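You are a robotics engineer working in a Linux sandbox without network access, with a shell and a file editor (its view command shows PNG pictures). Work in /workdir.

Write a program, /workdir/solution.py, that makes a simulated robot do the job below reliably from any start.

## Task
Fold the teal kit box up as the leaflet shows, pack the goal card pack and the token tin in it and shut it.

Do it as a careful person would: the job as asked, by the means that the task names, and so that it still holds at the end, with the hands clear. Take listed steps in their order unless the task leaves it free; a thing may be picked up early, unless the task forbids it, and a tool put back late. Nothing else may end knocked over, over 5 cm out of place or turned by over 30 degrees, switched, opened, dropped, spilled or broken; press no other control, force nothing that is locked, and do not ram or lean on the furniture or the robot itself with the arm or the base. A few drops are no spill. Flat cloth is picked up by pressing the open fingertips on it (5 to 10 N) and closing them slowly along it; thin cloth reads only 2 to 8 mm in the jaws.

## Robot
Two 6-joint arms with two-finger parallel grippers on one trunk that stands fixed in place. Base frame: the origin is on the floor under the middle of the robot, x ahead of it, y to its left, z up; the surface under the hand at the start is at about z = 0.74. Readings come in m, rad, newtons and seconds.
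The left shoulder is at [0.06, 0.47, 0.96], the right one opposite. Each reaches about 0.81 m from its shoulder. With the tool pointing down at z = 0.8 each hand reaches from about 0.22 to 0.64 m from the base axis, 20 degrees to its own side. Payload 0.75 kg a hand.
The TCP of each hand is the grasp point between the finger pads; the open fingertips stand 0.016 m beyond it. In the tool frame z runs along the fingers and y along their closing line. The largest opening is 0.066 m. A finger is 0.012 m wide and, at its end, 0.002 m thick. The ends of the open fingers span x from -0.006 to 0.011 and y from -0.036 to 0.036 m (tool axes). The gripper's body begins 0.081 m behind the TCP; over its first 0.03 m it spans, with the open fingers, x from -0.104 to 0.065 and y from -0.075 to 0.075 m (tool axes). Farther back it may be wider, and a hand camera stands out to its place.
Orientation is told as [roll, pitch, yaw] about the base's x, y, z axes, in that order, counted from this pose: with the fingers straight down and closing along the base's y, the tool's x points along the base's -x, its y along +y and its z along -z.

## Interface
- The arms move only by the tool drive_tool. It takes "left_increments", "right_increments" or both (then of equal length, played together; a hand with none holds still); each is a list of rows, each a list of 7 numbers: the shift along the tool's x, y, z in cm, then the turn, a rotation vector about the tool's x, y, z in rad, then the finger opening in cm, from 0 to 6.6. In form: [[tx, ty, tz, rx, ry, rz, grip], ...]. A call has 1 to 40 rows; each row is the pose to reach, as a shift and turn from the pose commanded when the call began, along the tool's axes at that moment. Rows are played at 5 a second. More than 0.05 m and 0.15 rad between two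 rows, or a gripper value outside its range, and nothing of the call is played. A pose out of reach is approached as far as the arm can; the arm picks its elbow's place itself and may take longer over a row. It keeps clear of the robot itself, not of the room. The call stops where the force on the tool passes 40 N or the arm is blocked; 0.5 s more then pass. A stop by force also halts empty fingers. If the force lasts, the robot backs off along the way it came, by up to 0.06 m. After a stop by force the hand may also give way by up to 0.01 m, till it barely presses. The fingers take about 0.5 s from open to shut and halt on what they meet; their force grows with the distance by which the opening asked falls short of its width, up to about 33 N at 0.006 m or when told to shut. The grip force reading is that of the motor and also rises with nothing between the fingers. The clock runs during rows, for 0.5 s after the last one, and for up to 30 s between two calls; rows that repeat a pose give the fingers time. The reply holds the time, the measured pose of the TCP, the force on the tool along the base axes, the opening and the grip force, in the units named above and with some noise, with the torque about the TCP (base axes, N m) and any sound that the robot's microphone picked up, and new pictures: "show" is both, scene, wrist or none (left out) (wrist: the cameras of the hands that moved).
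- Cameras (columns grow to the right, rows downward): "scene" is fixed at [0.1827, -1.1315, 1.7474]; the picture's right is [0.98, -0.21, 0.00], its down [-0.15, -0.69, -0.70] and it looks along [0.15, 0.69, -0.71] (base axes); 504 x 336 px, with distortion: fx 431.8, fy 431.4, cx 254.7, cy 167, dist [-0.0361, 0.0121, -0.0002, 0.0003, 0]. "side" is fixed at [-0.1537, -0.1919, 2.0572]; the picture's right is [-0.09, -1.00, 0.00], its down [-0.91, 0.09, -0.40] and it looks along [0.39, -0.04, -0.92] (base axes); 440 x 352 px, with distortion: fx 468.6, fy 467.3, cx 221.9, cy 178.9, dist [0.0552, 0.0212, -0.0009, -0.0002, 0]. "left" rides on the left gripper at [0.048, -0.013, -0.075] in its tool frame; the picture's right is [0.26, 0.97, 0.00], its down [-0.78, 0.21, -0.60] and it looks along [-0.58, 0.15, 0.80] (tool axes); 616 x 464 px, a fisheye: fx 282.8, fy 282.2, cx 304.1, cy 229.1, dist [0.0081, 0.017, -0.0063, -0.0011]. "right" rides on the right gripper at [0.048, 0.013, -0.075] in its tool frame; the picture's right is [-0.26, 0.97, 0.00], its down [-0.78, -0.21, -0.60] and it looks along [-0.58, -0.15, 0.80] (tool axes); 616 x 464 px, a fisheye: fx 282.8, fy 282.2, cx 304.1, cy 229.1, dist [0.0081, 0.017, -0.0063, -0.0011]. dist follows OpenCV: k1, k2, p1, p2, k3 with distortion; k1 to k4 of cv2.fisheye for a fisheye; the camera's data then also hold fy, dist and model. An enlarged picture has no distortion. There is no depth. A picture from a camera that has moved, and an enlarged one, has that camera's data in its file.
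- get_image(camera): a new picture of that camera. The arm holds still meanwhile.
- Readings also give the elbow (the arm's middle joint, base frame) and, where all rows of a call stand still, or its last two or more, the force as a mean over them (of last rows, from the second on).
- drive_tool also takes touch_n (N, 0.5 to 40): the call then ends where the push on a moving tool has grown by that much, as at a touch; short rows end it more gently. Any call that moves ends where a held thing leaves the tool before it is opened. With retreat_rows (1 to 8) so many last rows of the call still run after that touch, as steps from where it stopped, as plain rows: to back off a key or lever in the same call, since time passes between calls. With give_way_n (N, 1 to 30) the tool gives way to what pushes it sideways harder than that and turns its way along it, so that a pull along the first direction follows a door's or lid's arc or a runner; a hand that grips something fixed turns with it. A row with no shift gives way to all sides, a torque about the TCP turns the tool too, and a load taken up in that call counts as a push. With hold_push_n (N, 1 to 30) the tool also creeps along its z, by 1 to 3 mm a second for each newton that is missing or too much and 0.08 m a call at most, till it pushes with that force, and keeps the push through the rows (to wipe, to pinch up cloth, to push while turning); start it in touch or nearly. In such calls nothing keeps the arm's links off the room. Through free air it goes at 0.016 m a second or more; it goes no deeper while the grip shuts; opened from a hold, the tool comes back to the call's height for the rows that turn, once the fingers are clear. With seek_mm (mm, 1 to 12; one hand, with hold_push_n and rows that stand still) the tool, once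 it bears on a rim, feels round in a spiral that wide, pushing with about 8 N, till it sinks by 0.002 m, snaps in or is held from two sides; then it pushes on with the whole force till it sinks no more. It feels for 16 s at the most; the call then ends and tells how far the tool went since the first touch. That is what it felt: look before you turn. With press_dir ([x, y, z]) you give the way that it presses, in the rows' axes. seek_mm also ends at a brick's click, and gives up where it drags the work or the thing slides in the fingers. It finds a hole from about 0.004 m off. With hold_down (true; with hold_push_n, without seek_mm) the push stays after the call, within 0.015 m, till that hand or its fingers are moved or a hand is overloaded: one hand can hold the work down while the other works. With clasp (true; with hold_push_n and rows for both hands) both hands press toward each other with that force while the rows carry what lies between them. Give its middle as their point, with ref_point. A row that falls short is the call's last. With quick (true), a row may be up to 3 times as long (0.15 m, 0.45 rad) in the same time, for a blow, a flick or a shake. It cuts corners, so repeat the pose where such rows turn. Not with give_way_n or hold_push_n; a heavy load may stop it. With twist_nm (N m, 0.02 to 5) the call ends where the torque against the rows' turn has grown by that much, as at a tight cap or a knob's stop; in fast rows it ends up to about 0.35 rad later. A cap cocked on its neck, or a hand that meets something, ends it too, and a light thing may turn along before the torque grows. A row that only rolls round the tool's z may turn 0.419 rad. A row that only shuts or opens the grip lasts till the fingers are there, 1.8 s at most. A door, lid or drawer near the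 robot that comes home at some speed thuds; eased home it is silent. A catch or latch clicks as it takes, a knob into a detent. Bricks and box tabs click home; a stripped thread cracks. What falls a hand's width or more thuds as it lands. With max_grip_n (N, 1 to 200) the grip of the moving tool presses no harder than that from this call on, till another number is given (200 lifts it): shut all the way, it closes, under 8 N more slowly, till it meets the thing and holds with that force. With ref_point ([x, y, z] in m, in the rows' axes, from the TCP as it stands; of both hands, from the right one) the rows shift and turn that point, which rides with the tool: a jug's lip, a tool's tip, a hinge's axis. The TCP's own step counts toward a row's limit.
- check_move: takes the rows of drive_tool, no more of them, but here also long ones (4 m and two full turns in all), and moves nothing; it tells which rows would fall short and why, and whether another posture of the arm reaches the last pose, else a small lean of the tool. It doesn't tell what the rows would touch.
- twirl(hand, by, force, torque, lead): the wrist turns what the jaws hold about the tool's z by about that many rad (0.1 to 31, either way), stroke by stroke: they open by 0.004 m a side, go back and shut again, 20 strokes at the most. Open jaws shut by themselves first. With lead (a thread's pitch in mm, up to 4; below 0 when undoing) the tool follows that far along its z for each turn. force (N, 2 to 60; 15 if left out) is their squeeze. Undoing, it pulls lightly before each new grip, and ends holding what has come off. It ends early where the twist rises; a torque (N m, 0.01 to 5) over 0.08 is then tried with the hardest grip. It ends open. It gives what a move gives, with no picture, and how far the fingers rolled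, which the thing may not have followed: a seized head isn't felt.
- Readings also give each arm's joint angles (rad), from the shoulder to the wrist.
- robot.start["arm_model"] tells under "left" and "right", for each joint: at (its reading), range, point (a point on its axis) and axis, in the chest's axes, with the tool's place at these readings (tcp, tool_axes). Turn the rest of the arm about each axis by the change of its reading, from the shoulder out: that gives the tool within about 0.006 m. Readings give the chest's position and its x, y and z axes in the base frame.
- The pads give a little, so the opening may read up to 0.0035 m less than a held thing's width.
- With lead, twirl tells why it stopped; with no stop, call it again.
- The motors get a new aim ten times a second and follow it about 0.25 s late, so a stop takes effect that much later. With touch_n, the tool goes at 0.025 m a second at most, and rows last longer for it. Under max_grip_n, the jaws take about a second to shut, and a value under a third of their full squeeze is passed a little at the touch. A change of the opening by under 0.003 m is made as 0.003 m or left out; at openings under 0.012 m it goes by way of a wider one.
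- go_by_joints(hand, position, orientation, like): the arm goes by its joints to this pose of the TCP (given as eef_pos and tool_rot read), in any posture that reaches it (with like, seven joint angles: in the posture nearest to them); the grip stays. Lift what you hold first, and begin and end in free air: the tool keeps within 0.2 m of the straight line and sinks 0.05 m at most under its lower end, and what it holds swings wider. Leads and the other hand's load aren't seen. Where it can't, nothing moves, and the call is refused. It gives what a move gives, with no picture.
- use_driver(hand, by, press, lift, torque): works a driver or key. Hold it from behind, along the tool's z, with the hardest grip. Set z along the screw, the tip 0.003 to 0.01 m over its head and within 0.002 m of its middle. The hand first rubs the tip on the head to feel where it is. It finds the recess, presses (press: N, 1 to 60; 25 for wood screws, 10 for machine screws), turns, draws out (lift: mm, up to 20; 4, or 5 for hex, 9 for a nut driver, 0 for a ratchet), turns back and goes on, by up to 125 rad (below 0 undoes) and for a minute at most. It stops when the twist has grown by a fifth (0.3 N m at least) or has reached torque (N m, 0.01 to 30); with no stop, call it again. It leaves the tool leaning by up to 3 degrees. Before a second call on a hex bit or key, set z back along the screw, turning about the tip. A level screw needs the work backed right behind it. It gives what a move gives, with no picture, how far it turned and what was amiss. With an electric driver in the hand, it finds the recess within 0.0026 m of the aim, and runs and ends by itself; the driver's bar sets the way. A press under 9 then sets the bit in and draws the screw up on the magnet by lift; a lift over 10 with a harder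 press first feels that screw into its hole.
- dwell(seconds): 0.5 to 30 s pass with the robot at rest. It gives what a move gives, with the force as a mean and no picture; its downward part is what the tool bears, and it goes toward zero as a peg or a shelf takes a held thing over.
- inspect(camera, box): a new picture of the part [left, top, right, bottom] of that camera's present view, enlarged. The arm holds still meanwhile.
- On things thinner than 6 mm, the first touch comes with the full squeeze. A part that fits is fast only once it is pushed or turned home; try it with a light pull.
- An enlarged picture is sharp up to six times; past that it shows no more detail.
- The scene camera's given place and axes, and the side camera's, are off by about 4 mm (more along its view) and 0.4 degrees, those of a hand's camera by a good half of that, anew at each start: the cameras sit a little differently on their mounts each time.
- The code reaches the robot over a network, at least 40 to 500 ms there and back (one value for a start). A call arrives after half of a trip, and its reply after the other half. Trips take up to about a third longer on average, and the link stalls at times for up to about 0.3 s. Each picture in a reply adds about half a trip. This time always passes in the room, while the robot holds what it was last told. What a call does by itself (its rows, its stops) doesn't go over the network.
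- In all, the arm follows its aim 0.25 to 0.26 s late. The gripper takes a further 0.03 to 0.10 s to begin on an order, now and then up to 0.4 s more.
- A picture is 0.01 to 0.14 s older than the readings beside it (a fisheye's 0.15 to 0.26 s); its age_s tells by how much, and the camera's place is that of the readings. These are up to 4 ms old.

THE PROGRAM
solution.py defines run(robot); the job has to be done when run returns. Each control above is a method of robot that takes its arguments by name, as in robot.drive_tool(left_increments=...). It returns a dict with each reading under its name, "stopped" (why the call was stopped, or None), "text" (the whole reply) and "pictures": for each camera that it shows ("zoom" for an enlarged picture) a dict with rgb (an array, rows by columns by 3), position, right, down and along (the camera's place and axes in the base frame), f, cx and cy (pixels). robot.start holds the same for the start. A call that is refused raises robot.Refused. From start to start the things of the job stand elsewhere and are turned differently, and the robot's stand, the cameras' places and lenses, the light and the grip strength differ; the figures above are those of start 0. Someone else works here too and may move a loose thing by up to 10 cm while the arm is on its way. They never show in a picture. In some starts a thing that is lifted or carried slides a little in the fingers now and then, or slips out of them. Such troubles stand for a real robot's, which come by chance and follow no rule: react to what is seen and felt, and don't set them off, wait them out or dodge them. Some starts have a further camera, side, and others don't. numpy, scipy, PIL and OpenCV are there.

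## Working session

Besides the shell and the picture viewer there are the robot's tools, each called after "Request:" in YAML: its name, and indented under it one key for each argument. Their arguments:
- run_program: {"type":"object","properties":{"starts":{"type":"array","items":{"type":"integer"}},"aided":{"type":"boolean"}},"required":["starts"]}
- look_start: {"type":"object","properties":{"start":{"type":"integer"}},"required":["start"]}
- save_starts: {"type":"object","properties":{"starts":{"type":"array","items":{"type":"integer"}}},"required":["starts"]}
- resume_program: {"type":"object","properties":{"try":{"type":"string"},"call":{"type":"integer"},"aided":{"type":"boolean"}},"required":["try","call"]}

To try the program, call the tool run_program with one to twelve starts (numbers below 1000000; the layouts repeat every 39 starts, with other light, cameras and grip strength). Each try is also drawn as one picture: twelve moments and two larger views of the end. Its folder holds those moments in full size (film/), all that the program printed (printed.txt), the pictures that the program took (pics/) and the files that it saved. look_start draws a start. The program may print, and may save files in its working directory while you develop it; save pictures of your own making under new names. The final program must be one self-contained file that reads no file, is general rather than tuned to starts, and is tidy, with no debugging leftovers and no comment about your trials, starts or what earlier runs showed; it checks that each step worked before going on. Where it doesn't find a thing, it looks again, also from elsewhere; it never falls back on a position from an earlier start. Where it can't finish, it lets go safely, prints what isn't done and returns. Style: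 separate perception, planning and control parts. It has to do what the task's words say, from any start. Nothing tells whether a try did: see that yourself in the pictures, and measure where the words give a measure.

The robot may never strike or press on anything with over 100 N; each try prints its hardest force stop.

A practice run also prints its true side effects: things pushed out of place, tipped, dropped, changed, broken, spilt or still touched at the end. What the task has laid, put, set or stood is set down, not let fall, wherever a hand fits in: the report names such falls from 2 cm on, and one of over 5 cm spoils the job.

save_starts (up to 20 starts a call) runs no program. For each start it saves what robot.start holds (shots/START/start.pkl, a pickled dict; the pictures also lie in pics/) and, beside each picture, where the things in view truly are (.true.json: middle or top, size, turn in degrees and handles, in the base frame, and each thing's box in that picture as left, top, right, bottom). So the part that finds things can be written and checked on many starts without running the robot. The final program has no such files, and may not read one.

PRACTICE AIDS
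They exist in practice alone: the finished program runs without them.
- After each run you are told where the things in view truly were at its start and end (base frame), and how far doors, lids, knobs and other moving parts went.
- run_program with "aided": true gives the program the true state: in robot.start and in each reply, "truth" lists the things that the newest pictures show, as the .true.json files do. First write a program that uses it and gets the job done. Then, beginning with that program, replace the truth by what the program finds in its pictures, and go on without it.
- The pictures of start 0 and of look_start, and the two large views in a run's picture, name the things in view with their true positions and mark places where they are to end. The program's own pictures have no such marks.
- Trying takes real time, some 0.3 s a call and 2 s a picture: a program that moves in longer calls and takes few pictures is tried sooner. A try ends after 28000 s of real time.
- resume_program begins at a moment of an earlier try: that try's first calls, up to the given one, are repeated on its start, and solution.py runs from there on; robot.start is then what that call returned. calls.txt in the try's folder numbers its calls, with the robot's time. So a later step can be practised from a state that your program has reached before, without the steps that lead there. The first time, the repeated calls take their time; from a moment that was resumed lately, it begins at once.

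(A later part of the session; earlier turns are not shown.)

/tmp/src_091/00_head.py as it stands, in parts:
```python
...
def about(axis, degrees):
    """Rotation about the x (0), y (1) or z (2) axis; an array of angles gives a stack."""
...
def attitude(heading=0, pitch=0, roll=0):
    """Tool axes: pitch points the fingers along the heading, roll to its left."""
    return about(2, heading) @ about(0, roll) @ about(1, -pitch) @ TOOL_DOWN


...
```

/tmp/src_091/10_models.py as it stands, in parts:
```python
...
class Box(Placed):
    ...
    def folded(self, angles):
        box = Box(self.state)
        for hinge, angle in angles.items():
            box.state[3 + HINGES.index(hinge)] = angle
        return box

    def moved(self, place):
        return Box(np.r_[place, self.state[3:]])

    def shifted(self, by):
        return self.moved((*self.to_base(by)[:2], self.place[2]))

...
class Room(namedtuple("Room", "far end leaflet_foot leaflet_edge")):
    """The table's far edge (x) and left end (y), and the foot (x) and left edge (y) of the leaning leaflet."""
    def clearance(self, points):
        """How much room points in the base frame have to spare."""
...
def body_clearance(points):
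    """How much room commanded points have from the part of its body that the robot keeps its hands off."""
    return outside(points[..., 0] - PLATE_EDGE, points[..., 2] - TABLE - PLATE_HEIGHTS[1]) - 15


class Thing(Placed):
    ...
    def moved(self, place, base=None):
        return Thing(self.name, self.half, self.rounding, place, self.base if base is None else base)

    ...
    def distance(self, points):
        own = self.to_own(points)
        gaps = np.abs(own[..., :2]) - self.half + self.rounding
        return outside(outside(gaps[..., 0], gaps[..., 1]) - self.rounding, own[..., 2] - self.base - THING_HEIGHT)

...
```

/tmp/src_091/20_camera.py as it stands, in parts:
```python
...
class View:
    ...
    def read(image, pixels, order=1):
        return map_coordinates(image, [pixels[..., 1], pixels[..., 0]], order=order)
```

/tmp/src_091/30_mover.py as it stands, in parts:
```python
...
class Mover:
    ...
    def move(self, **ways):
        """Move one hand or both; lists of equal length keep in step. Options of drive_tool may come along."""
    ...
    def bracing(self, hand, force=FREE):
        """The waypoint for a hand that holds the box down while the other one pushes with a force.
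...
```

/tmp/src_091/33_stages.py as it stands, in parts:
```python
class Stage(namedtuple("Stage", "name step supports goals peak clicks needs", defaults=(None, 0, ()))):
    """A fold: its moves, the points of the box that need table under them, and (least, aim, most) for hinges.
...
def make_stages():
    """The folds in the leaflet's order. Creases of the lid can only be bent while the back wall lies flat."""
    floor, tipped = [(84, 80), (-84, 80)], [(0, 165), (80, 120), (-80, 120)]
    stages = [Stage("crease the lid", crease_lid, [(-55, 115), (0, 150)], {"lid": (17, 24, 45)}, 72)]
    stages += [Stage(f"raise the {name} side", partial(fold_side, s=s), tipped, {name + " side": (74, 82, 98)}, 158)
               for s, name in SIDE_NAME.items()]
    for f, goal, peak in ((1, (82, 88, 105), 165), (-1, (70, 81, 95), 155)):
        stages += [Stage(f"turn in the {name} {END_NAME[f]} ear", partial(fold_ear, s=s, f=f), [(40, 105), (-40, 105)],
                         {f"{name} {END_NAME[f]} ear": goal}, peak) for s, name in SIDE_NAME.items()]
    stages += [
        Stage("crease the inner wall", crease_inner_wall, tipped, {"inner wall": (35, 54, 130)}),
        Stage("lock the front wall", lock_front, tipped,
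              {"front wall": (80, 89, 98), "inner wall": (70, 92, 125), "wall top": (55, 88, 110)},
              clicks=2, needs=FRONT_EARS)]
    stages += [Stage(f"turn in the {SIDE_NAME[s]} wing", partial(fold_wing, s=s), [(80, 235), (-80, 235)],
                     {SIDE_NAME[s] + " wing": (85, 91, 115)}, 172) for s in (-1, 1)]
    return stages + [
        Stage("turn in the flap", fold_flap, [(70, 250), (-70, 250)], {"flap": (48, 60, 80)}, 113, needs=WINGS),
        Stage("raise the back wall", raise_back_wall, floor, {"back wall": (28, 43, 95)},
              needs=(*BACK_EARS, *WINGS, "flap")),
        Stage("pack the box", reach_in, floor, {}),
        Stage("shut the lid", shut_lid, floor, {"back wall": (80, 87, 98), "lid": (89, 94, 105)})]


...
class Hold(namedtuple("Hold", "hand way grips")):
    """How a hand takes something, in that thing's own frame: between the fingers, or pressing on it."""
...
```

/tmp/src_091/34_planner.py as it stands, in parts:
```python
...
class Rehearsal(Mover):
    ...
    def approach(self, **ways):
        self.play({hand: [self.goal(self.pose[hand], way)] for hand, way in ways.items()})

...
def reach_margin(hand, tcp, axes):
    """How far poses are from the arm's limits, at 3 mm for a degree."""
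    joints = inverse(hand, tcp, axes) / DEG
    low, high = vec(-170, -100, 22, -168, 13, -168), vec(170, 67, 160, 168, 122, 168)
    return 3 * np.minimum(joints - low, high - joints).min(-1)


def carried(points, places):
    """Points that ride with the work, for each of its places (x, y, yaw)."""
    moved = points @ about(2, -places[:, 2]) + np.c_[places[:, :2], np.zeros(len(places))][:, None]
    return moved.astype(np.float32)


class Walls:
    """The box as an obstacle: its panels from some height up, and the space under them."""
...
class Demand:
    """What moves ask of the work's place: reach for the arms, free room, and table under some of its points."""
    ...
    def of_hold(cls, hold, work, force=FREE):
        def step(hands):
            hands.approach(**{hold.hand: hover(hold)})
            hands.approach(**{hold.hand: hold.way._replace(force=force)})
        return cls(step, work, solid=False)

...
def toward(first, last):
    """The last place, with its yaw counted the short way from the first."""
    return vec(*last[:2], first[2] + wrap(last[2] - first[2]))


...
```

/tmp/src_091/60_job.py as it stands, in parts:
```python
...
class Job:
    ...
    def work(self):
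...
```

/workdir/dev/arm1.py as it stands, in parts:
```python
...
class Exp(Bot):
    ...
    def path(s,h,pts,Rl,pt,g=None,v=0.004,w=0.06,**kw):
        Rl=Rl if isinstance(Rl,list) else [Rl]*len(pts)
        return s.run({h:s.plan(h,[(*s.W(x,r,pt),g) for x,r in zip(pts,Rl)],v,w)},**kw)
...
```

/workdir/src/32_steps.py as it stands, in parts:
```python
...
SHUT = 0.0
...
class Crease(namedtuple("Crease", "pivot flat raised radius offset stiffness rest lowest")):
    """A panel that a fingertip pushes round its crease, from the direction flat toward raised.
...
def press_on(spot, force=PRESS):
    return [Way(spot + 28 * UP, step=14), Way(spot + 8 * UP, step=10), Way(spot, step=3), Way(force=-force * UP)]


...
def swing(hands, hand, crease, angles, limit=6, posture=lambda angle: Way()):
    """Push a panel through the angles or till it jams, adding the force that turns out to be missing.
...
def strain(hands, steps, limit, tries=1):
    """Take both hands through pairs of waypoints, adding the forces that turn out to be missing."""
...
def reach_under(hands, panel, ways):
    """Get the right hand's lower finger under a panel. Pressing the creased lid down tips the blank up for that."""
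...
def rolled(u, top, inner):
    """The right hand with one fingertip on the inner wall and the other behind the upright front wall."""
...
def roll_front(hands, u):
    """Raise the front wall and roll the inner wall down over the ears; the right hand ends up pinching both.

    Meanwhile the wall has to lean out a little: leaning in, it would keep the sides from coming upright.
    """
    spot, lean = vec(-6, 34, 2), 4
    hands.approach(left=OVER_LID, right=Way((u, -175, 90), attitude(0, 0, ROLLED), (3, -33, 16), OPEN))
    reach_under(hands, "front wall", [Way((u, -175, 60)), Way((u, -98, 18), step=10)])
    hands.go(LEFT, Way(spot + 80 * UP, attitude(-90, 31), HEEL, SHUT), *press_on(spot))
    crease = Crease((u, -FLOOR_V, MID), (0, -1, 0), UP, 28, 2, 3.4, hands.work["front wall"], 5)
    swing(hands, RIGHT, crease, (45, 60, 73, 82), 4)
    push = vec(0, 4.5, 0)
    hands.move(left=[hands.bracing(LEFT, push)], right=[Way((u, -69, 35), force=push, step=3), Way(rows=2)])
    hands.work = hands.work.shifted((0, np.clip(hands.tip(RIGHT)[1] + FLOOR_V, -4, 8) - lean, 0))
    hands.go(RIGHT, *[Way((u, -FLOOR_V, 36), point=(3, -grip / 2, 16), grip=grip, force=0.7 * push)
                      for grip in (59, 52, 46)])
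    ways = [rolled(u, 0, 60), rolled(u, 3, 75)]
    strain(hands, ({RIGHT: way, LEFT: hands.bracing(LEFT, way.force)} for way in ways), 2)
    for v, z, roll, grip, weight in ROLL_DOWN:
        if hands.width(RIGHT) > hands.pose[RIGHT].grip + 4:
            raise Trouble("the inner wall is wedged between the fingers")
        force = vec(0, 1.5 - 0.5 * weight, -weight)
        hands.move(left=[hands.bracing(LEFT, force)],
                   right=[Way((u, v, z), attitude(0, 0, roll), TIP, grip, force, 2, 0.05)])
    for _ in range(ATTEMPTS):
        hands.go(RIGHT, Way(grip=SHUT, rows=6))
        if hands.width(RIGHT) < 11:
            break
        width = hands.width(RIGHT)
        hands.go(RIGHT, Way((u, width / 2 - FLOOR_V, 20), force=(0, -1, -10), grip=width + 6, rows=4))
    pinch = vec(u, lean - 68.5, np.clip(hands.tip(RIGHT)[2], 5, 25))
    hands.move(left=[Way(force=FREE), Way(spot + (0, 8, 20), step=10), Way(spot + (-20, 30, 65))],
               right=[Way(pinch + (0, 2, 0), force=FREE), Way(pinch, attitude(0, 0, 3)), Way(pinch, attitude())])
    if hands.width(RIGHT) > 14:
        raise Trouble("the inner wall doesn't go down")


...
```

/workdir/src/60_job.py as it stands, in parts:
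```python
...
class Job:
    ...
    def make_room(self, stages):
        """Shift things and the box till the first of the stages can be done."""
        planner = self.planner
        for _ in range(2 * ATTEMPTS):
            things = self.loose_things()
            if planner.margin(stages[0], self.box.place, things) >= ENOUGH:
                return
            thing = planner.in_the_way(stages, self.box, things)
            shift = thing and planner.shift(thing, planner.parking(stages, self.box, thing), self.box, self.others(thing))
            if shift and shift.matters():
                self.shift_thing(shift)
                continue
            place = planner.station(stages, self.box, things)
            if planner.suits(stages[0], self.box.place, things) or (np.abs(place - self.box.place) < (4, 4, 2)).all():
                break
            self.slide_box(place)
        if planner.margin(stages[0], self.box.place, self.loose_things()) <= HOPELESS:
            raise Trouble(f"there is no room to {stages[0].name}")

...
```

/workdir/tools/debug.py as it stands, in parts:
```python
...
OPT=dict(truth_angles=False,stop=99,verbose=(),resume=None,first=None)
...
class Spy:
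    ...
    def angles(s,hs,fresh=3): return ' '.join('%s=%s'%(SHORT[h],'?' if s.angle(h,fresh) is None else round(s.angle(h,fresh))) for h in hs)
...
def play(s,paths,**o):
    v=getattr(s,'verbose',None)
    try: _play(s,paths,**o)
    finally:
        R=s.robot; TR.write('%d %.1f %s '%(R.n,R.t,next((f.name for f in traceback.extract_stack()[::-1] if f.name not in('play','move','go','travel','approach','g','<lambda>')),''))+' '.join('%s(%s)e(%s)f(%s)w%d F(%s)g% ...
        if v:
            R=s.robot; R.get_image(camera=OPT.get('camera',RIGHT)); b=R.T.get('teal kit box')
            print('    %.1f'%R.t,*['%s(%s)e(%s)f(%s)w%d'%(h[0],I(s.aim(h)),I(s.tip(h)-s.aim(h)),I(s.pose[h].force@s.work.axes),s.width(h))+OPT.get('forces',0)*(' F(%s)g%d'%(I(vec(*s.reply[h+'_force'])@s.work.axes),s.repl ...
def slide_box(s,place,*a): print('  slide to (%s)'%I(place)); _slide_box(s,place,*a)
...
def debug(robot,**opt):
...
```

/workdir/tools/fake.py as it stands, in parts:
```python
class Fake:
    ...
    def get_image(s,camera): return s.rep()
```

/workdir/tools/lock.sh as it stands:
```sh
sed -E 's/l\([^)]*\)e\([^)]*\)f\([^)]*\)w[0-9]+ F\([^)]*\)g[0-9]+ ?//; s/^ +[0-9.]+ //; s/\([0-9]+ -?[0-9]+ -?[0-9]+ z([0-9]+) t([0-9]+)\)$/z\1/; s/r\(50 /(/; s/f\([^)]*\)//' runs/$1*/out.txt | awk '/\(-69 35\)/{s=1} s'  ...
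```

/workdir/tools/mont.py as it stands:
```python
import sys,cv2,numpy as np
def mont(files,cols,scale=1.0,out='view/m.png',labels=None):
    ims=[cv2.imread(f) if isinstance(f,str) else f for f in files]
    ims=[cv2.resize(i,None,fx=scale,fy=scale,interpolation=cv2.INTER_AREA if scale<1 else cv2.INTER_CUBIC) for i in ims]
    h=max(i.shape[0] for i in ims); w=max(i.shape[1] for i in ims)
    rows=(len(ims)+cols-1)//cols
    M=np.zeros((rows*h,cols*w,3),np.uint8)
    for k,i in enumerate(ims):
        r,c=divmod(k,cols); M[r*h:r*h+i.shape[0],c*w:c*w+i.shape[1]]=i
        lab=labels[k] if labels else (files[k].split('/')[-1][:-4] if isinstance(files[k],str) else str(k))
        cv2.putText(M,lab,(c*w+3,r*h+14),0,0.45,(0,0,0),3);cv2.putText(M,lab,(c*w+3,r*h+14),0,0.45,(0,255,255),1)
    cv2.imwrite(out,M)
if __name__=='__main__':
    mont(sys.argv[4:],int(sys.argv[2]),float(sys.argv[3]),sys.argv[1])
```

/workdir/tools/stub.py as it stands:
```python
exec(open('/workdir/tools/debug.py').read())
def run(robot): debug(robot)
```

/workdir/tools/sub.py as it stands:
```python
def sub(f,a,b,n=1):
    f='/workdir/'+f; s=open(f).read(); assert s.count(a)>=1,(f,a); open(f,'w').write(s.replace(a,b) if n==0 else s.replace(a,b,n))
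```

```bash
cd /workdir && python3 - <<'E'
import sys; sys.path.insert(0,'tools')
from sub import sub
f='src/32_steps.py'
sub(f,'''    spot, lean = vec(-6, 34, 2), 4
''','''    def toward(v, z):
        """The ears give way only bit by bit, so the hand is never sent far below where it is."""
        return u, v, max(z, hands.tip(RIGHT)[2] - 11)

    spot, lean = vec(-6, 34, 2), 4
''')
sub(f,'right=[Way((u, v, z), attitude(0, 0, roll), TIP, grip, force, 2, 0.05)])','right=[Way(toward(v, z), attitude(0, 0, roll), TIP, grip, force, 2, 0.05)])')
sub(f,'''    for _ in range(ATTEMPTS):
        hands.go(RIGHT, Way(grip=SHUT, rows=6))
''','''    for _ in range(2 * ATTEMPTS):
        hands.go(RIGHT, Way(grip=SHUT, rows=6))
''')
sub(f,'Way((u, width / 2 - FLOOR_V, 20), force=','Way(toward(width / 2 - FLOOR_V, 20), force=')
sub('src/33_stages.py','''    stages += [Stage(f"raise the {name} side", partial(fold_side, s=s), tipped, {name + " side": (74, 82, 98)}, 158)
               for s, name in SIDE_NAME.items()]''','''    stages += [Stage(f"raise the {SIDE_NAME[s]} side", partial(fold_side, s=s), tipped,
                     {SIDE_NAME[s] + " side": (least, 82, 98)}, 158) for s, least in ((1, 80), (-1, 74))]''')
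E
grep -n "ATTEMPTS =" src/*.py; python3 tools/marks.py 091_start11 | tr ';' '\n' | grep " 8 act"
```

```text
src/00_head.py:25:ATTEMPTS = 4
 8 act: 198
 8 act: 237
 8 act: 280
 8 act: 323
 8 act: 371
```

Request:
resume_program:
  try: "091_start9"
  call: 291
  aided: true

```text
start 9: the program ran to its end; ended at 903 s after 46 calls; force stops 1, the hardest at 48 N; side effects: none; picture: runs/094_start9/film.png
truly, at the start (base frame, m): teal kit box middle [0.279, 0.116, 0.741], turned 17.0 degrees; goal card pack middle [0.518, 0.02, 0.749], turned -123.0 degrees; teal kit box inside top [0.278, 0.118, 0.743], turned 17.0 degrees; token tin middle [0.437, 0.2, 0.749], turned -169.0 degrees; teal kit box inner wall middle [0.319, -0.02, 0.741], turned to -0.0 degrees (shut 90.0, open 0.0); teal kit box wall top middle [0.312, 0.003, 0.741], turned to -0.0 degrees (shut 90.0, open 0.0); teal kit box front wall middle [0.305, 0.027, 0.741], turned to -0.0 degrees (shut 90.0, open 0.0); teal kit box right front ear middle [0.407, 0.055, 0.741], turned to -0.0 degrees (shut 90.0, open 0.0); teal kit box left front ear middle [0.205, -0.005, 0.741], turned to -0.0 degrees (shut 90.0, open 0.0); teal kit box right side middle [0.38, 0.146, 0.741], turned to 0.0 degrees (shut 90.0, open 0.0); teal kit box left side middle [0.177, 0.086, 0.741], turned to 0.0 degrees (shut 90.0, open 0.0); teal kit box back wall middle [0.252, 0.206, 0.741], turned to -0.0 degrees (shut 90.0, open 0.0); teal kit box right back ear middle [0.353, 0.235, 0.741], turned to 0.0 degrees (shut 90.0, open 0.0); teal kit box right lid wing middle [0.318, 0.32, 0.741], turned to 0.0 degrees (shut 90.0, open 0.0); teal kit box left back ear middle [0.151, 0.175, 0.741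], turned to 0.0 degrees (shut 90.0, open 0.0); teal kit box lid middle [0.227, 0.29, 0.741], turned to -0.0 degrees (shut 90.0, open 0.0)
truly, at the end (base frame, m): teal kit box middle [0.322, 0.035, 0.742], turned -14.0 degrees; goal card pack middle [0.305, -0.317, 0.749], turned -120.0 degrees; teal kit box inside top [0.322, 0.037, 0.743], turned -14.0 degrees; token tin middle [0.523, 0.195, 0.749], turned 177.0 degrees; teal kit box inner wall middle [0.299, -0.057, 0.801], turned to 54.7 degrees (shut 90.0, open 0.0); teal kit box wall top middle [0.298, -0.062, 0.779], turned to 1.5 degrees (shut 90.0, open 0.0); teal kit box right front ear middle [0.363, -0.049, 0.767], turned to 81.6 degrees (shut 90.0, open 0.0); teal kit box lid middle [0.364, 0.207, 0.766], turned to 21.7 degrees (shut 90.0, open 0.0); teal kit box left back ear middle [0.276, 0.119, 0.767], turned to 84.2 degrees (shut 90.0, open 0.0); teal kit box right back ear middle [0.4, 0.088, 0.766], turned to 85.2 degrees (shut 90.0, open 0.0); teal kit box lid flap middle [0.382, 0.282, 0.797], turned to 1.3 degrees (shut 90.0, open 0.0); teal kit box front wall middle [0.301, -0.047, 0.759], turned to 52.7 degrees (shut 90.0, open 0.0); teal kit box back wall middle [0.344, 0.126, 0.742], turned to -0.0 degrees (shut 90.0, open 0.0); teal kit box left lid wing middle [0.271, 0.232, 0.767], turned to 0.0 degrees (shut 90.0, open 0.0); teal kit box right lid wing middle [0.457, 0.186, 0.767], turned to 0.1 degrees (shut 90.0, open 0.0); teal kit box left front ear middle [0.244, -0.02, 0.768], turned to 80.8 degrees (shut 90.0, open 0.0)
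truly, parts that move: teal kit box inner wall turns from 90 (shut) to 0 (open) degrees: -0 at the start, -0 to 92.1 on the way, 54.7 at the end; teal kit box wall top turns from 90 (shut) to 0 (open) degrees: -0 at the start, -0.2 to 10.6 on the way, 1.5 at the end; teal kit box front wall turns from 90 (shut) to 0 (open) degrees: -0 at the start, -1.1 to 94.5 on the way, 52.7 at the end; teal kit box right front ear turns from 90 (shut) to 0 (open) degrees: -0 at the start, -20.8 to 152.1 on the way, 81.6 at the end; teal kit box left front ear turns from 90 (shut) to 0 (open) degrees: -0 at the start, -15.1 to 151 on the way, 80.8 at the end; teal kit box right side turns from 90 (shut) to 0 (open) degrees: 0 at the start, 0 to 144.6 on the way, 81.7 at the end; teal kit box left side turns from 90 (shut) to 0 (open) degrees: 0 at the start, 0 to 144.4 on the way, 79 at the end; teal kit box back wall turns from 90 (shut) to 0 (open) degrees: -0 at the start, -2.5 to 3.3 on the way, -0 at the end
```

```bash
cd /workdir && bash tools/lock.sh 094
```

```text
(-69 35)e(-2 1 1)w66 F(0 -6 -6)g0 fw=91 iw=53 wt=1 Ffe=91 Fs=82 z0
(-72 36)e(-1 3 2)w46 F(1 0 3)g0 fw=86 iw=53 wt=1 Ffe=89 Fs=81 z0
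(-60 47)e(-1 3 4)w46 F(-2 -6 6)g0 fw=85 iw=59 wt=1 Ffe=88 Fs=81 z0
(-58 43)e(0 2 4)w44 F(-1 -2 0)g1 fw=88 iw=68 wt=3 Ffe=89 Fs=81 z0
(-58 43)e(0 5 6)w34 F(-2 -4 10)g2 fw=94 iw=73 wt=5 Ffe=115 Fs=81 z0
(-58 38)e(0 7 11)w31 F(-2 -3 18)g3 fw=94 iw=78 wt=6 Ffe=124 Fs=80 z0
(-59 38)e(0 7 11)w28 F(-3 -1 20)g4 fw=92 iw=84 wt=6 Ffe=100 Fs=80 z0
(-60 39)e(0 6 11)w25 F(-3 -1 19)g7 fw=88 iw=90 wt=5 Ffe=89 Fs=80 z0
(-60 39)e(0 3 11)w9 F(-4 -4 27)g33 fw=93 iw=92 wt=7 Ffe=107 Fs=81 z0
   keys 885.7 [('stopped in row 5 (right hand)', 'the force on the tool passed its limit at 48 N (the readings')]
(-64 25)e(2 10 26)w12 F(-1 -1 4)g0 fw=86 iw=92 wt=9 Ffe=89 Fs=82 z0
Trying again: stopped in row 5 (right hand): the force on the tool passed its limit at 48 N (the readings are from after the stop); the commanded pose
see (319 35 -14) moved (12 37 4) true(322 35 -14 z1 t0) fw=53/52 wt=-2/1 iw=57/54 Ns=79/79 s87
DONE
t 903 wall 96 cpu 12 calls 46
```

```bash
cd /workdir && python3 - <<'E'
import sys; sys.path.insert(0,'tools')
from sub import sub
sub('tools/debug.py',"R.get_image(camera=OPT.get('camera',RIGHT))","[R.get_image(camera=c) for c in OPT.get('camera',RIGHT).split()]")
sub('tools/debug.py',"R.angles(v,.1)","R.angles(v,1.5)")
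E
cat > solution.py <<'E'
exec(open('/workdir/tools/debug.py').read())
def exp(job):
    hands=job.hands; hands.work=job.box; u=50; spot=vec(-6,34,2)
    hands.approach(left=OVER_LID, right=Way((u, -175, 90), attitude(0, 0, ROLLED), (3, -33, 16), OPEN))
    reach_under(hands, "front wall", [Way((u, -175, 60)), Way((u, -98, 18), step=10)])
    hands.go(LEFT, Way(spot + 80 * UP, attitude(-90, 31), HEEL, SHUT), *press_on(spot))
    crease = Crease((u, -FLOOR_V, MID), (0, -1, 0), UP, 28, 2, 3.4, hands.work["front wall"], 5)
    swing(hands, RIGHT, crease, (45, 60, 73, 82), 4)
    hands.verbose=['front wall','wall top','inner wall','far front ear','near front ear','far side','near side']
    push = vec(0, 4.5, 0)
    hands.move(left=[hands.bracing(LEFT, push)], right=[Way((u, -69, 35), force=push, step=3), Way(rows=2)])
    hands.work = hands.work.shifted((0, np.clip(hands.tip(RIGHT)[1] + FLOOR_V, -4, 8) - 4, 0))
    hands.go(RIGHT, *[Way((u, -FLOOR_V, 36), point=(3, -grip / 2, 16), grip=grip, force=0.7 * push) for grip in (59, 52, 46)])
    ways = [rolled(u, 0, 60), rolled(u, 3, 75)]
    strain(hands, ({RIGHT: way, LEFT: hands.bracing(LEFT, way.force)} for way in ways), 2)
    hands.go(RIGHT, Way((u,-43,52),attitude(0,0,25),(3,22,16),44,vec(0,0,-4),2,.05))
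    hands.go(RIGHT, Way((u,-43,50),attitude(0,0,5),(3,22,16),44,vec(0,-1,-6),2,.05))
    for w in (9,12,15,18,21):
        t=hands.tip(RIGHT); f=vec(0,-0.45*w,-w)
        hands.move(left=[hands.bracing(LEFT,f)],right=[Way((u,-45,t[2]-3),force=f,step=2),Way(rows=3)])
        if hands.tip(RIGHT)[2]<34: break
def run(robot): debug(robot,resume='091',first=exp,stop=0,forces=1,camera='right left scene')
E
```

```text
(no output)
```

Request:
resume_program:
  try: "091_start9"
  call: 291
  aided: true

```text
start 9: the program ran to its end; ended at 886 s after 53 calls; force stops 0; side effects: kit box is still touched; kit box inner is still touched; picture: runs/095_start9/film.png
truly, at the start (base frame, m): teal kit box middle [0.279, 0.116, 0.741], turned 17.0 degrees; goal card pack middle [0.518, 0.02, 0.749], turned -123.0 degrees; teal kit box inside top [0.278, 0.118, 0.743], turned 17.0 degrees; token tin middle [0.437, 0.2, 0.749], turned -169.0 degrees; teal kit box inner wall middle [0.319, -0.02, 0.741], turned to -0.0 degrees (shut 90.0, open 0.0); teal kit box wall top middle [0.312, 0.003, 0.741], turned to -0.0 degrees (shut 90.0, open 0.0); teal kit box front wall middle [0.305, 0.027, 0.741], turned to -0.0 degrees (shut 90.0, open 0.0); teal kit box right front ear middle [0.407, 0.055, 0.741], turned to -0.0 degrees (shut 90.0, open 0.0); teal kit box left front ear middle [0.205, -0.005, 0.741], turned to -0.0 degrees (shut 90.0, open 0.0); teal kit box right side middle [0.38, 0.146, 0.741], turned to 0.0 degrees (shut 90.0, open 0.0); teal kit box left side middle [0.177, 0.086, 0.741], turned to 0.0 degrees (shut 90.0, open 0.0); teal kit box back wall middle [0.252, 0.206, 0.741], turned to -0.0 degrees (shut 90.0, open 0.0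); teal kit box right back ear middle [0.353, 0.235, 0.741], turned to 0.0 degrees (shut 90.0, open 0.0); teal kit box right lid wing middle [0.318, 0.32, 0.741], turned to 0.0 degrees (shut 90.0, open 0.0); teal kit box left back ear middle [0.151, 0.175, 0.741], turned to 0.0 degrees (shut 90.0, open 0.0); teal kit box lid middle [0.227, 0.29, 0.741], turned to -0.0 degrees (shut 90.0, open 0.0)
truly, at the end (base frame, m): teal kit box middle [0.313, 0.001, 0.741], turned -16.0 degrees; goal card pack middle [0.305, -0.317, 0.749], turned -120.0 degrees; teal kit box inside top [0.313, 0.003, 0.743], turned -16.0 degrees; token tin middle [0.523, 0.195, 0.749], turned 177.0 degrees; teal kit box right front ear middle [0.352, -0.083, 0.767], turned to 85.9 degrees (shut 90.0, open 0.0); teal kit box wall top middle [0.289, -0.081, 0.786], turned to 7.5 degrees (shut 90.0, open 0.0); teal kit box inner wall middle [0.295, -0.061, 0.789], turned to 99.6 degrees (shut 90.0, open 0.0); teal kit box back wall middle [0.339, 0.091, 0.741], turned to 0.0 degrees (shut 90.0, open 0.0); teal kit box front wall middle [0.291, -0.074, 0.762], turned to 72.9 degrees (shut 90.0, open 0.0); teal kit box left back ear middle [0.272, 0.087, 0.767], turned to 84.3 degrees (shut 90.0, open 0.0); teal kit box right back ear middle [0.393, 0.051, 0.766], turned to 85.3 degrees (shut 90.0, open 0.0); teal kit box left side middle [0.229, 0.025, 0.763], turned to 80.3 degrees (shut 90.0, open 0.0); teal kit box right side middle [0.397, -0.023, 0.763], turned to 81.1 degrees (shut 90.0, open 0.0); teal kit box left front ear middle [0.235, -0.05, 0.767], turned to 85.4 degrees (shut 90.0, open 0.0); teal kit box lid middle [0.362, 0.171, 0.765], turned to 21.0 degrees (shut 90.0, open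 0.0); teal kit box left lid wing middle [0.271, 0.2, 0.766], turned to 0.0 degrees (shut 90.0, open 0.0)
truly, parts that move: teal kit box inner wall turns from 90 (shut) to 0 (open) degrees: -0 at the start, -0 to 99.6 on the way, 99.6 at the end; teal kit box wall top turns from 90 (shut) to 0 (open) degrees: -0 at the start, -0 to 7.5 on the way, 7.5 at the end; teal kit box front wall turns from 90 (shut) to 0 (open) degrees: -0 at the start, -0 to 91 on the way, 72.9 at the end; teal kit box right front ear turns from 90 (shut) to 0 (open) degrees: -0 at the start, -0 to 94.2 on the way, 85.9 at the end; teal kit box left front ear turns from 90 (shut) to 0 (open) degrees: -0 at the start, -0 to 100.1 on the way, 85.4 at the end; teal kit box right side turns from 90 (shut) to 0 (open) degrees: 0 at the start, 0 to 84.5 on the way, 81.1 at the end; teal kit box left side turns from 90 (shut) to 0 (open) degrees: 0 at the start, 0 to 80.3 on the way, 80.3 at the end; teal kit box back wall turns from 90 (shut) to 0 (open) degrees: -0 at the start, -1.5 to 2.6 on the way, 0 at the end
```

```bash
cd /workdir && bash tools/lock.sh 095
```

```text
(-69 35)e(-1 1 0)w66 F(1 -7 -7)g0 fw=91 wt=1 iw=53 Ffe=94 Nfe=96 Fs=82 Ns=69 z0
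(-72 36)e(-1 4 2)w46 F(1 -1 3)g0 fw=87 wt=1 iw=53 Ffe=89 Nfe=90 Fs=81 Ns=70 z0
(-60 47)e(-1 3 4)w49 F(-3 -6 5)g1 fw=84 wt=1 iw=58 Ffe=88 Nfe=87 Fs=81 Ns=70 z0
(-58 43)e(-1 3 4)w44 F(-1 -2 0)g2 fw=89 wt=3 iw=68 Ffe=89 Nfe=96 Fs=81 Ns=71 z0
(-43 52)e(-1 6 7)w44 F(-2 -4 9)g3 fw=90 wt=4 iw=75 Ffe=90 Nfe=100 Fs=81 Ns=72 z0
(-43 50)e(-1 5 6)w44 F(-2 -3 11)g2 fw=88 wt=4 iw=83 Ffe=89 Nfe=98 Fs=81 Ns=74 z0
(-45 53)e(-1 -3 3)w44 F(1 10 3)g2 fw=76 wt=6 iw=91 Ffe=87 Nfe=85 Fs=81 Ns=76 z0
(-45 52)e(0 -7 2)w44 F(0 6 6)g2 fw=75 wt=6 iw=93 Ffe=86 Nfe=85 Fs=81 Ns=77 z0
(-45 51)e(0 -8 2)w44 F(-2 6 18)g3 fw=74 wt=6 iw=96 Ffe=86 Nfe=85 Fs=81 Ns=78 z0
(-45 50)e(0 -8 2)w45 F(-2 10 20)g5 fw=74 wt=7 iw=98 Ffe=86 Nfe=85 Fs=81 Ns=79 z0
(-45 49)e(0 -9 2)w45 F(-2 10 23)g5 fw=73 wt=7 iw=99 Ffe=86 Nfe=85 Fs=81 Ns=80 z0
DONE
t 885 wall 79 cpu 6 calls 53
```

```bash
cd /workdir && awk '$1>=269 && $1<=292' runs/091_start9/trace.txt | cut -c1-130; grep -A12 "^8 lock" runs/091_start9/out.txt | cut -c1-150; sed -n '/def box_move/,/^    def [a-z]*(/p' src/34_planner.py
```

```text
269 762.0 attempt l(340 189 215)e(0 -1 1)f(0 0 0)w66 F(-4 4 1)g0 r(340 -71 215)e(0 -1 0)f(0 0 0)w65 F(-4 -8 -1)g0
270 768.0 action l(84 13 93)e(0 -4 0)f(0 0 0)w66 F(-5 4 2)g0 r(31 -363 215)e(-1 0 1)f(0 0 0)w65 F(5 4 1)g0
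271 770.8 tow l(84 0 18)e(1 -1 -1)f(0 0 0)w56 F(-5 5 3)g0
272 774.5 tow l(84 0 18)e(2 -3 0)f(0 0 0)w2 F(-5 4 2)g20
273 779.3 tow l(87 -69 93)e(0 -2 1)f(0 0 0)w55 F(2 -1 -4)g0
274 784.0 attempt l(272 146 215)e(1 -1 1)f(0 0 0)w65 F(6 -7 0)g0 r(272 -114 215)e(0 -1 -1)f(0 0 0)w65 F(-5 -7 -2)g0
275 786.0 attempt l(340 146 215)e(0 -2 1)f(0 0 0)w65 F(-4 5 0)g0 r(340 -114 215)e(0 1 0)f(0 0 0)w65 F(-3 -5 0)g0
276 792.2 action l(-98 308 215)e(0 -1 1)f(0 0 0)w65 F(6 -2 1)g0 r(84 0 93)e(-1 -1 0)f(0 0 0)w65 F(-3 -8 1)g0
277 795.2 tow r(84 0 18)e(0 -1 -2)f(0 0 0)w55 F(1 3 3)g0
278 798.4 tow r(84 0 18)e(-2 -3 -6)f(0 0 0)w2 F(2 5 4)g20
279 802.5 tow r(84 0 93)e(0 2 -1)f(0 0 0)w55 F(1 0 -5)g0
280 807.2 attempt l(273 147 215)e(0 -1 1)f(0 0 0)w65 F(-4 6 -2)g0 r(273 -113 215)e(-1 -1 1)f(0 0 0)w65 F(6 7 0)g0
281 809.2 attempt l(341 147 215)e(2 -1 1)f(0 0 0)w65 F(-3 4 0)g0 r(341 -113 215)e(-1 1 -1)f(0 0 0)w65 F(-5 -6 0)g0
282 814.0 action l(-84 0 93)e(2 -1 1)f(0 0 0)w65 F(-4 6 1)g0 r(102 -301 215)e(-1 1 1)f(0 0 0)w65 F(4 5 1)g0
283 815.9 tow l(-84 0 18)e(0 -1 41)f(0 0 0)w55 F(0 0 2)g0
284 819.3 tow l(-84 0 18)e(-1 0 38)f(0 0 0)w0 F(-3 3 1)g0
285 823.4 tow l(-84 0 93)e(1 -4 43)f(0 0 0)w55 F(1 -1 -5)g0
290 831.6 attempt l(273 148 215)e(-1 -1 0)f(0 0 0)w65 F(4 -7 0)g0 r(273 -112 215)e(1 0 0)f(0 0 0)w65 F(-5 -7 -2)g0
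291 833.6 attempt l(340 148 215)e(0 -1 1)f(0 0 0)w65 F(-4 5 -1)g0 r(340 -112 215)e(0 1 0)f(0 0 0)w65 F(-4 -6 -1)g0
292 839.6 roll_front l(0 140 110)e(-1 0 -1)f(0 0 0)w0 F(-2 1 2)g25 r(50 -175 90)e(-2 1 1)f(0 0 0)w65 F(0 0 2)g0
8 lock the front wall
  slide to (306 -4 -18)
  786 see (307 -3 -18) moved (1 1 0) true(310 -3 -18 z1 t0) s89
  slide to (307 -3 -18)
  hover 90>95 d15
  809 see (306 -2 -18) moved (-1 1 0) true(309 -2 -18 z1 t0) s90
  slide to (306 -2 -18)
   ! 815.9 left hand out of reach, approached as far as the arm can: row 4 (row 4: the arm would meet the robot's body; short by 0.012 m and 0.0 rad)
  834 see (306 -2 -18) moved (0 0 0) true(309 -2 -18 z1 t0) s90
  act m-11 more 0
   keys 878.1 [('stopped in row 1 (right hand)', 'the force on the tool passed its limit at 41 N (the readings')]
Trying again: stopped in row 1 (right hand): the force on the tool passed its limit at 41 N (the readings are from after the stop); the commanded pose
  896 see (318 44 -11) moved (12 47 7) true(322 45 -11 z1 t0) fw=54/53 wt=2/1 iw=54/55 Ns=80/79 s89
    def box_move(self, options, box, place, things):
        """The best of some sets of holds for sliding the box to a place, and how far they should take it."""
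        holds = {id(hold): hold for holds in options for hold in holds}
        walls = Walls(box.moved((0, 0, 0)), 52 if options[0][0].grips else 8)

        def margin(hold, end):
            demand = Demand.of_hold(hold, box, dragging(box, hold, end))
            gap = walls.distance(demand.cloud).min()
            from_walls = 2 * (gap - 12) if hold.grips else 5 * (gap - 2)
            least = demand.margins(between_places(box.place, end, 30), self.room, things).min()
            return min(least, from_walls, 15) - 0.05 * tilt(hold) - self.distrust(hold, box)

        moves = []
        for end, detour in ((place, 0), (box.place + 0.55 * (place - box.place), 12)):
            margins = {key: margin(hold, end) for key, hold in holds.items()}
            for option in options:
                scores = [margins[id(hold)] for hold in option]
                moves.append((0.8 * min(scores) + 0.2 * max(scores) - detour, option, end))
            if max(move[0] for move in moves) > -8:
                break
        return max(moves, key=lambda move: move[0])[1:]

    def parking(self, stages, box, thing):
```

```bash
cd /workdir && sed -n 1,135p src/34_planner.py
```

```text
# ======================================================================================
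# Planning: where on the table each step can be done
# ======================================================================================

PLACES = np.array(list(product(np.arange(250, 461, 14), np.arange(-200, 181, 14), np.arange(-42, 43, 6))), float)
SPOTS = np.array(list(product(np.arange(260, 641, 20), np.arange(-440, 321, 20), np.arange(0, 360, 30))), float)
ENOUGH, HOPELESS = 4.0, -12.0     # room to spare
BERTHS = {PACK.name: 27.0, TIN.name: -38.0}
LEAD = vec(5, 5, 0.8)       # mm by which a command leads the hand for each newton that it exerts


class Rehearsal(Mover):
    """Records the poses of a step without a robot."""

    def __init__(self, work):
        super().__init__()
        self.work, self.poses = work, {hand: [] for hand in HANDS}

    def play(self, paths, **_):
        for hand, path in paths.items():
            self.poses[hand] += path
            self.pose[hand] = path[-1]

    def approach(self, **ways):
        self.play({hand: [self.goal(self.pose[hand], way)] for hand, way in ways.items()})

    def tip(self, hand):
        return self.aim(hand)

    def width(self, hand):
        return self.pose[hand].grip

    def load(self, hand):
        return length(self.pose[hand].force)

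    def missing(self, _):
        return np.zeros(3)


def thinned(rows, cell):
    """The indices of one row for each occupied cell."""
    return np.unique(np.round(rows / cell), axis=0, return_index=True)[1]


def hand_points(pose):
    ribs = [np.linspace(finger[:4], finger[4:], 5).reshape(-1, 3) for finger in fingers(pose.grip)]
    bar = np.linspace(GRIPPER_BODY[0:8:2], GRIPPER_BODY[1:8:2], 5).reshape(-1, 3)
    return np.vstack([*ribs, bar, GRIPPER_BODY[8:]]) @ pose.axes.T + pose.tcp


def reach_margin(hand, tcp, axes):
    """How far poses are from the arm's limits, at 3 mm for a degree."""
    joints = inverse(hand, tcp, axes) / DEG
    low, high = vec(-170, -100, 22, -168, 13, -168), vec(170, 67, 160, 168, 122, 168)
    return 3 * np.minimum(joints - low, high - joints).min(-1)


def carried(points, places):
    """Points that ride with the work, for each of its places (x, y, yaw)."""
    moved = points @ about(2, -places[:, 2]) + np.c_[places[:, :2], np.zeros(len(places))][:, None]
    return moved.astype(np.float32)


class Walls:
    """The box as an obstacle: its panels from some height up, and the space under them."""

    def __init__(self, box, lowest=8):
        points = np.vstack([box.points(), box.outline()])
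        points = points[points[:, 2] > TABLE + lowest]
        points = np.vstack([points - depth * UP for depth in range(0, 170, 8)])
        self.tree = cKDTree(points[points[:, 2] > TABLE])

    def distance(self, points):
        return np.minimum(self.tree.query(points, distance_upper_bound=50)[0], 50)


class Demand:
    """What moves ask of the work's place: reach for the arms, free room, and table under some of its points."""

    def __init__(self, step, work, supports=((0, 0),), solid=True):
        rehearsal = Rehearsal(work.moved((0, 0, 0)))
        step(rehearsal)
        self.poses, cloud, commanded = {}, [rehearsal.work.outline()] if solid else [], []
        for hand, poses in rehearsal.poses.items():
            if poses:
                tcp, axes = np.array([pose.tcp for pose in poses]), np.array([pose.axes for pose in poses])
                keep = thinned(np.c_[tcp, 200 * axes[..., 2], 100 * axes[..., 0]], 30)
                self.poses[hand] = tcp[keep], axes[keep]
                cloud += [hand_points(pose) for pose in poses]
                commanded += [hand_points(pose) + LEAD * pose.force for pose in poses]
        self.cloud, commanded = (points[thinned(points, 16 if solid else 1)] for points in map(np.vstack, (cloud, commanded)))
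        self.commanded = commanded[commanded[:, 2] < TABLE + 130]
        self.low = self.cloud[self.cloud[:, 2] < TABLE + 45]
        if solid:
            low = np.vstack([rehearsal.work.footprint(), self.low])
            self.low = low[thinned(low, 16)]
        self.supports = np.array([(*point, TABLE) for point in supports], float)

    @classmethod
    def of_hold(cls, hold, work, force=FREE):
        def step(hands):
            hands.approach(**{hold.hand: hover(hold)})
            hands.approach(**{hold.hand: hold.way._replace(force=force)})
        return cls(step, work, solid=False)

    def margins(self, places, room, obstacles=()):
        """The least room to spare at each place."""
        turns = about(2, places[:, 2])[:, None]
        margins = np.min([reach_margin(hand, carried(tcp, places), turns @ axes).min(1)
                          for hand, (tcp, axes) in self.poses.items()], 0)
        margins = np.minimum(margins, room.support(carried(self.supports, places)).min(1))
        for clearance, points in ((body_clearance, self.commanded), (room.clearance, self.cloud)):
            good = margins > HOPELESS
            margins[good] = np.minimum(margins[good], clearance(carried(points, places[good])).min(1))
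        return self.among(margins, places, obstacles)

    def among(self, margins, places, obstacles):
        margins = margins.copy()
        for obstacle in obstacles:
            good = margins > HOPELESS
            points, weight = (self.cloud, 3) if isinstance(obstacle, Walls) else (self.low, 1)
            margins[good] = np.minimum(margins[good], weight * (obstacle.distance(carried(points, places[good])).min(1) - 6))
        return margins


def alike(thing, place):
    """All places at which the thing lies just the same."""
    return np.array([place + (0, 0, turn) for turn in range(0, 360, 30 if thing.round else 180)])


def toward(first, last):
    """The last place, with its yaw counted the short way from the first."""
    return vec(*last[:2], first[2] + wrap(last[2] - first[2]))
```

```bash
cd /workdir && cat > /tmp/t3.py <<'E'
exec(open('/workdir/tools/lib.py').read())
box=Box((306,-2,-18)).folded({'lid':22,'far side':82,'near side':72,'inner wall':54}|dict.fromkeys(FRONT_EARS,80)|dict.fromkeys(BACK_EARS,85))
room=Room(590,326,374,-154); walls=Walls(box.moved((0,0,0)),52)
for v in (-35,0,35):
  for hand in HANDS:
    out=[]
    for heading in (-90,90):
      for pitch in (-20,0,20):
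        for roll in (0,):
          hold=Hold(hand,Way(vec(-84,v,18),attitude(heading,pitch,roll),TIP,56),True)
          d=Demand.of_hold(hold,box); P=box.place[None]
          turns=about(2,P[:,2])[:,None]
          r=min(reach_margin(h,carried(t,P),turns@a).min() for h,(t,a) in d.poses.items())
          out.append('%d/%d: r%d b%d c%d w%d'%(heading,pitch,r,body_clearance(carried(d.commanded,P)).min(),room.clearance(carried(d.cloud,P)).min(),2*(walls.distance(d.cloud).min()-12)))
    print(v,hand,' | '.join(out))
E
python3 /tmp/t3.py; grep -n "def attitude" -A14 src/*.py | cut -d- -f3-
```

```text
-35 left -90/-20: r25 b-35 c-38 w76 | -90/0: r68 b-26 c-31 w76 | -90/20: r64 b-19 c-24 w76 | 90/-20: r62 b-20 c-25 w76 | 90/0: r70 b-26 c-31 w76 | 90/20: r29 b-34 c-38 w76
-35 right -90/-20: r-32 b-35 c-38 w76 | -90/0: r-34 b-26 c-31 w76 | -90/20: r-34 b-19 c-24 w76 | 90/-20: r29 b-20 c-25 w76 | 90/0: r76 b-26 c-31 w76 | 90/20: r29 b-34 c-38 w76
0 left -90/-20: r45 b-24 c-29 w76 | -90/0: r81 b-18 c-23 w76 | -90/20: r57 b-11 c-16 w76 | 90/-20: r55 b-11 c-16 w76 | 90/0: r79 b-17 c-22 w76 | 90/20: r49 b-23 c-28 w76
0 right -90/-20: r-32 b-24 c-29 w76 | -90/0: r-34 b-18 c-23 w76 | -90/20: r-34 b-11 c-16 w76 | 90/-20: r-32 b-11 c-16 w76 | 90/0: r58 b-17 c-22 w76 | 90/20: r44 b-23 c-28 w76
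35 left -90/-20: r61 b-16 c-21 w76 | -90/0: r93 b-7 c-12 w76 | -90/20: r52 b-4 c-9 w76 | 90/-20: r51 b-4 c-9 w76 | 90/0: r88 b-6 c-11 w76 | 90/20: r55 b-13 c-18 w76
35 right -90/-20: r-33 b-16 c-21 w76 | -90/0: r-34 b-7 c-12 w76 | -90/20: r-34 b-4 c-9 w76 | 90/-20: r-35 b-4 c-9 w76 | 90/0: r36 b-6 c-11 w76 | 90/20: r60 b-13 c-18 w76
src/00_head.py:73:def attitude(heading=0, pitch=0, roll=0):
    """Tool axes: pitch points the fingers along the heading, roll to its left."""
    return about(2, heading) @ about(0, roll) @ about(1, -pitch) @ TOOL_DOWN


def leaning(heading, by, toward):
    """Tool axes with the wrist leant by an angle toward a compass direction."""
    return rotation(vec(-sin(toward), cos(toward), 0) * by * DEG) @ attitude(heading)


def length(vectors):
    return np.linalg.norm(vectors, axis=-1)
```

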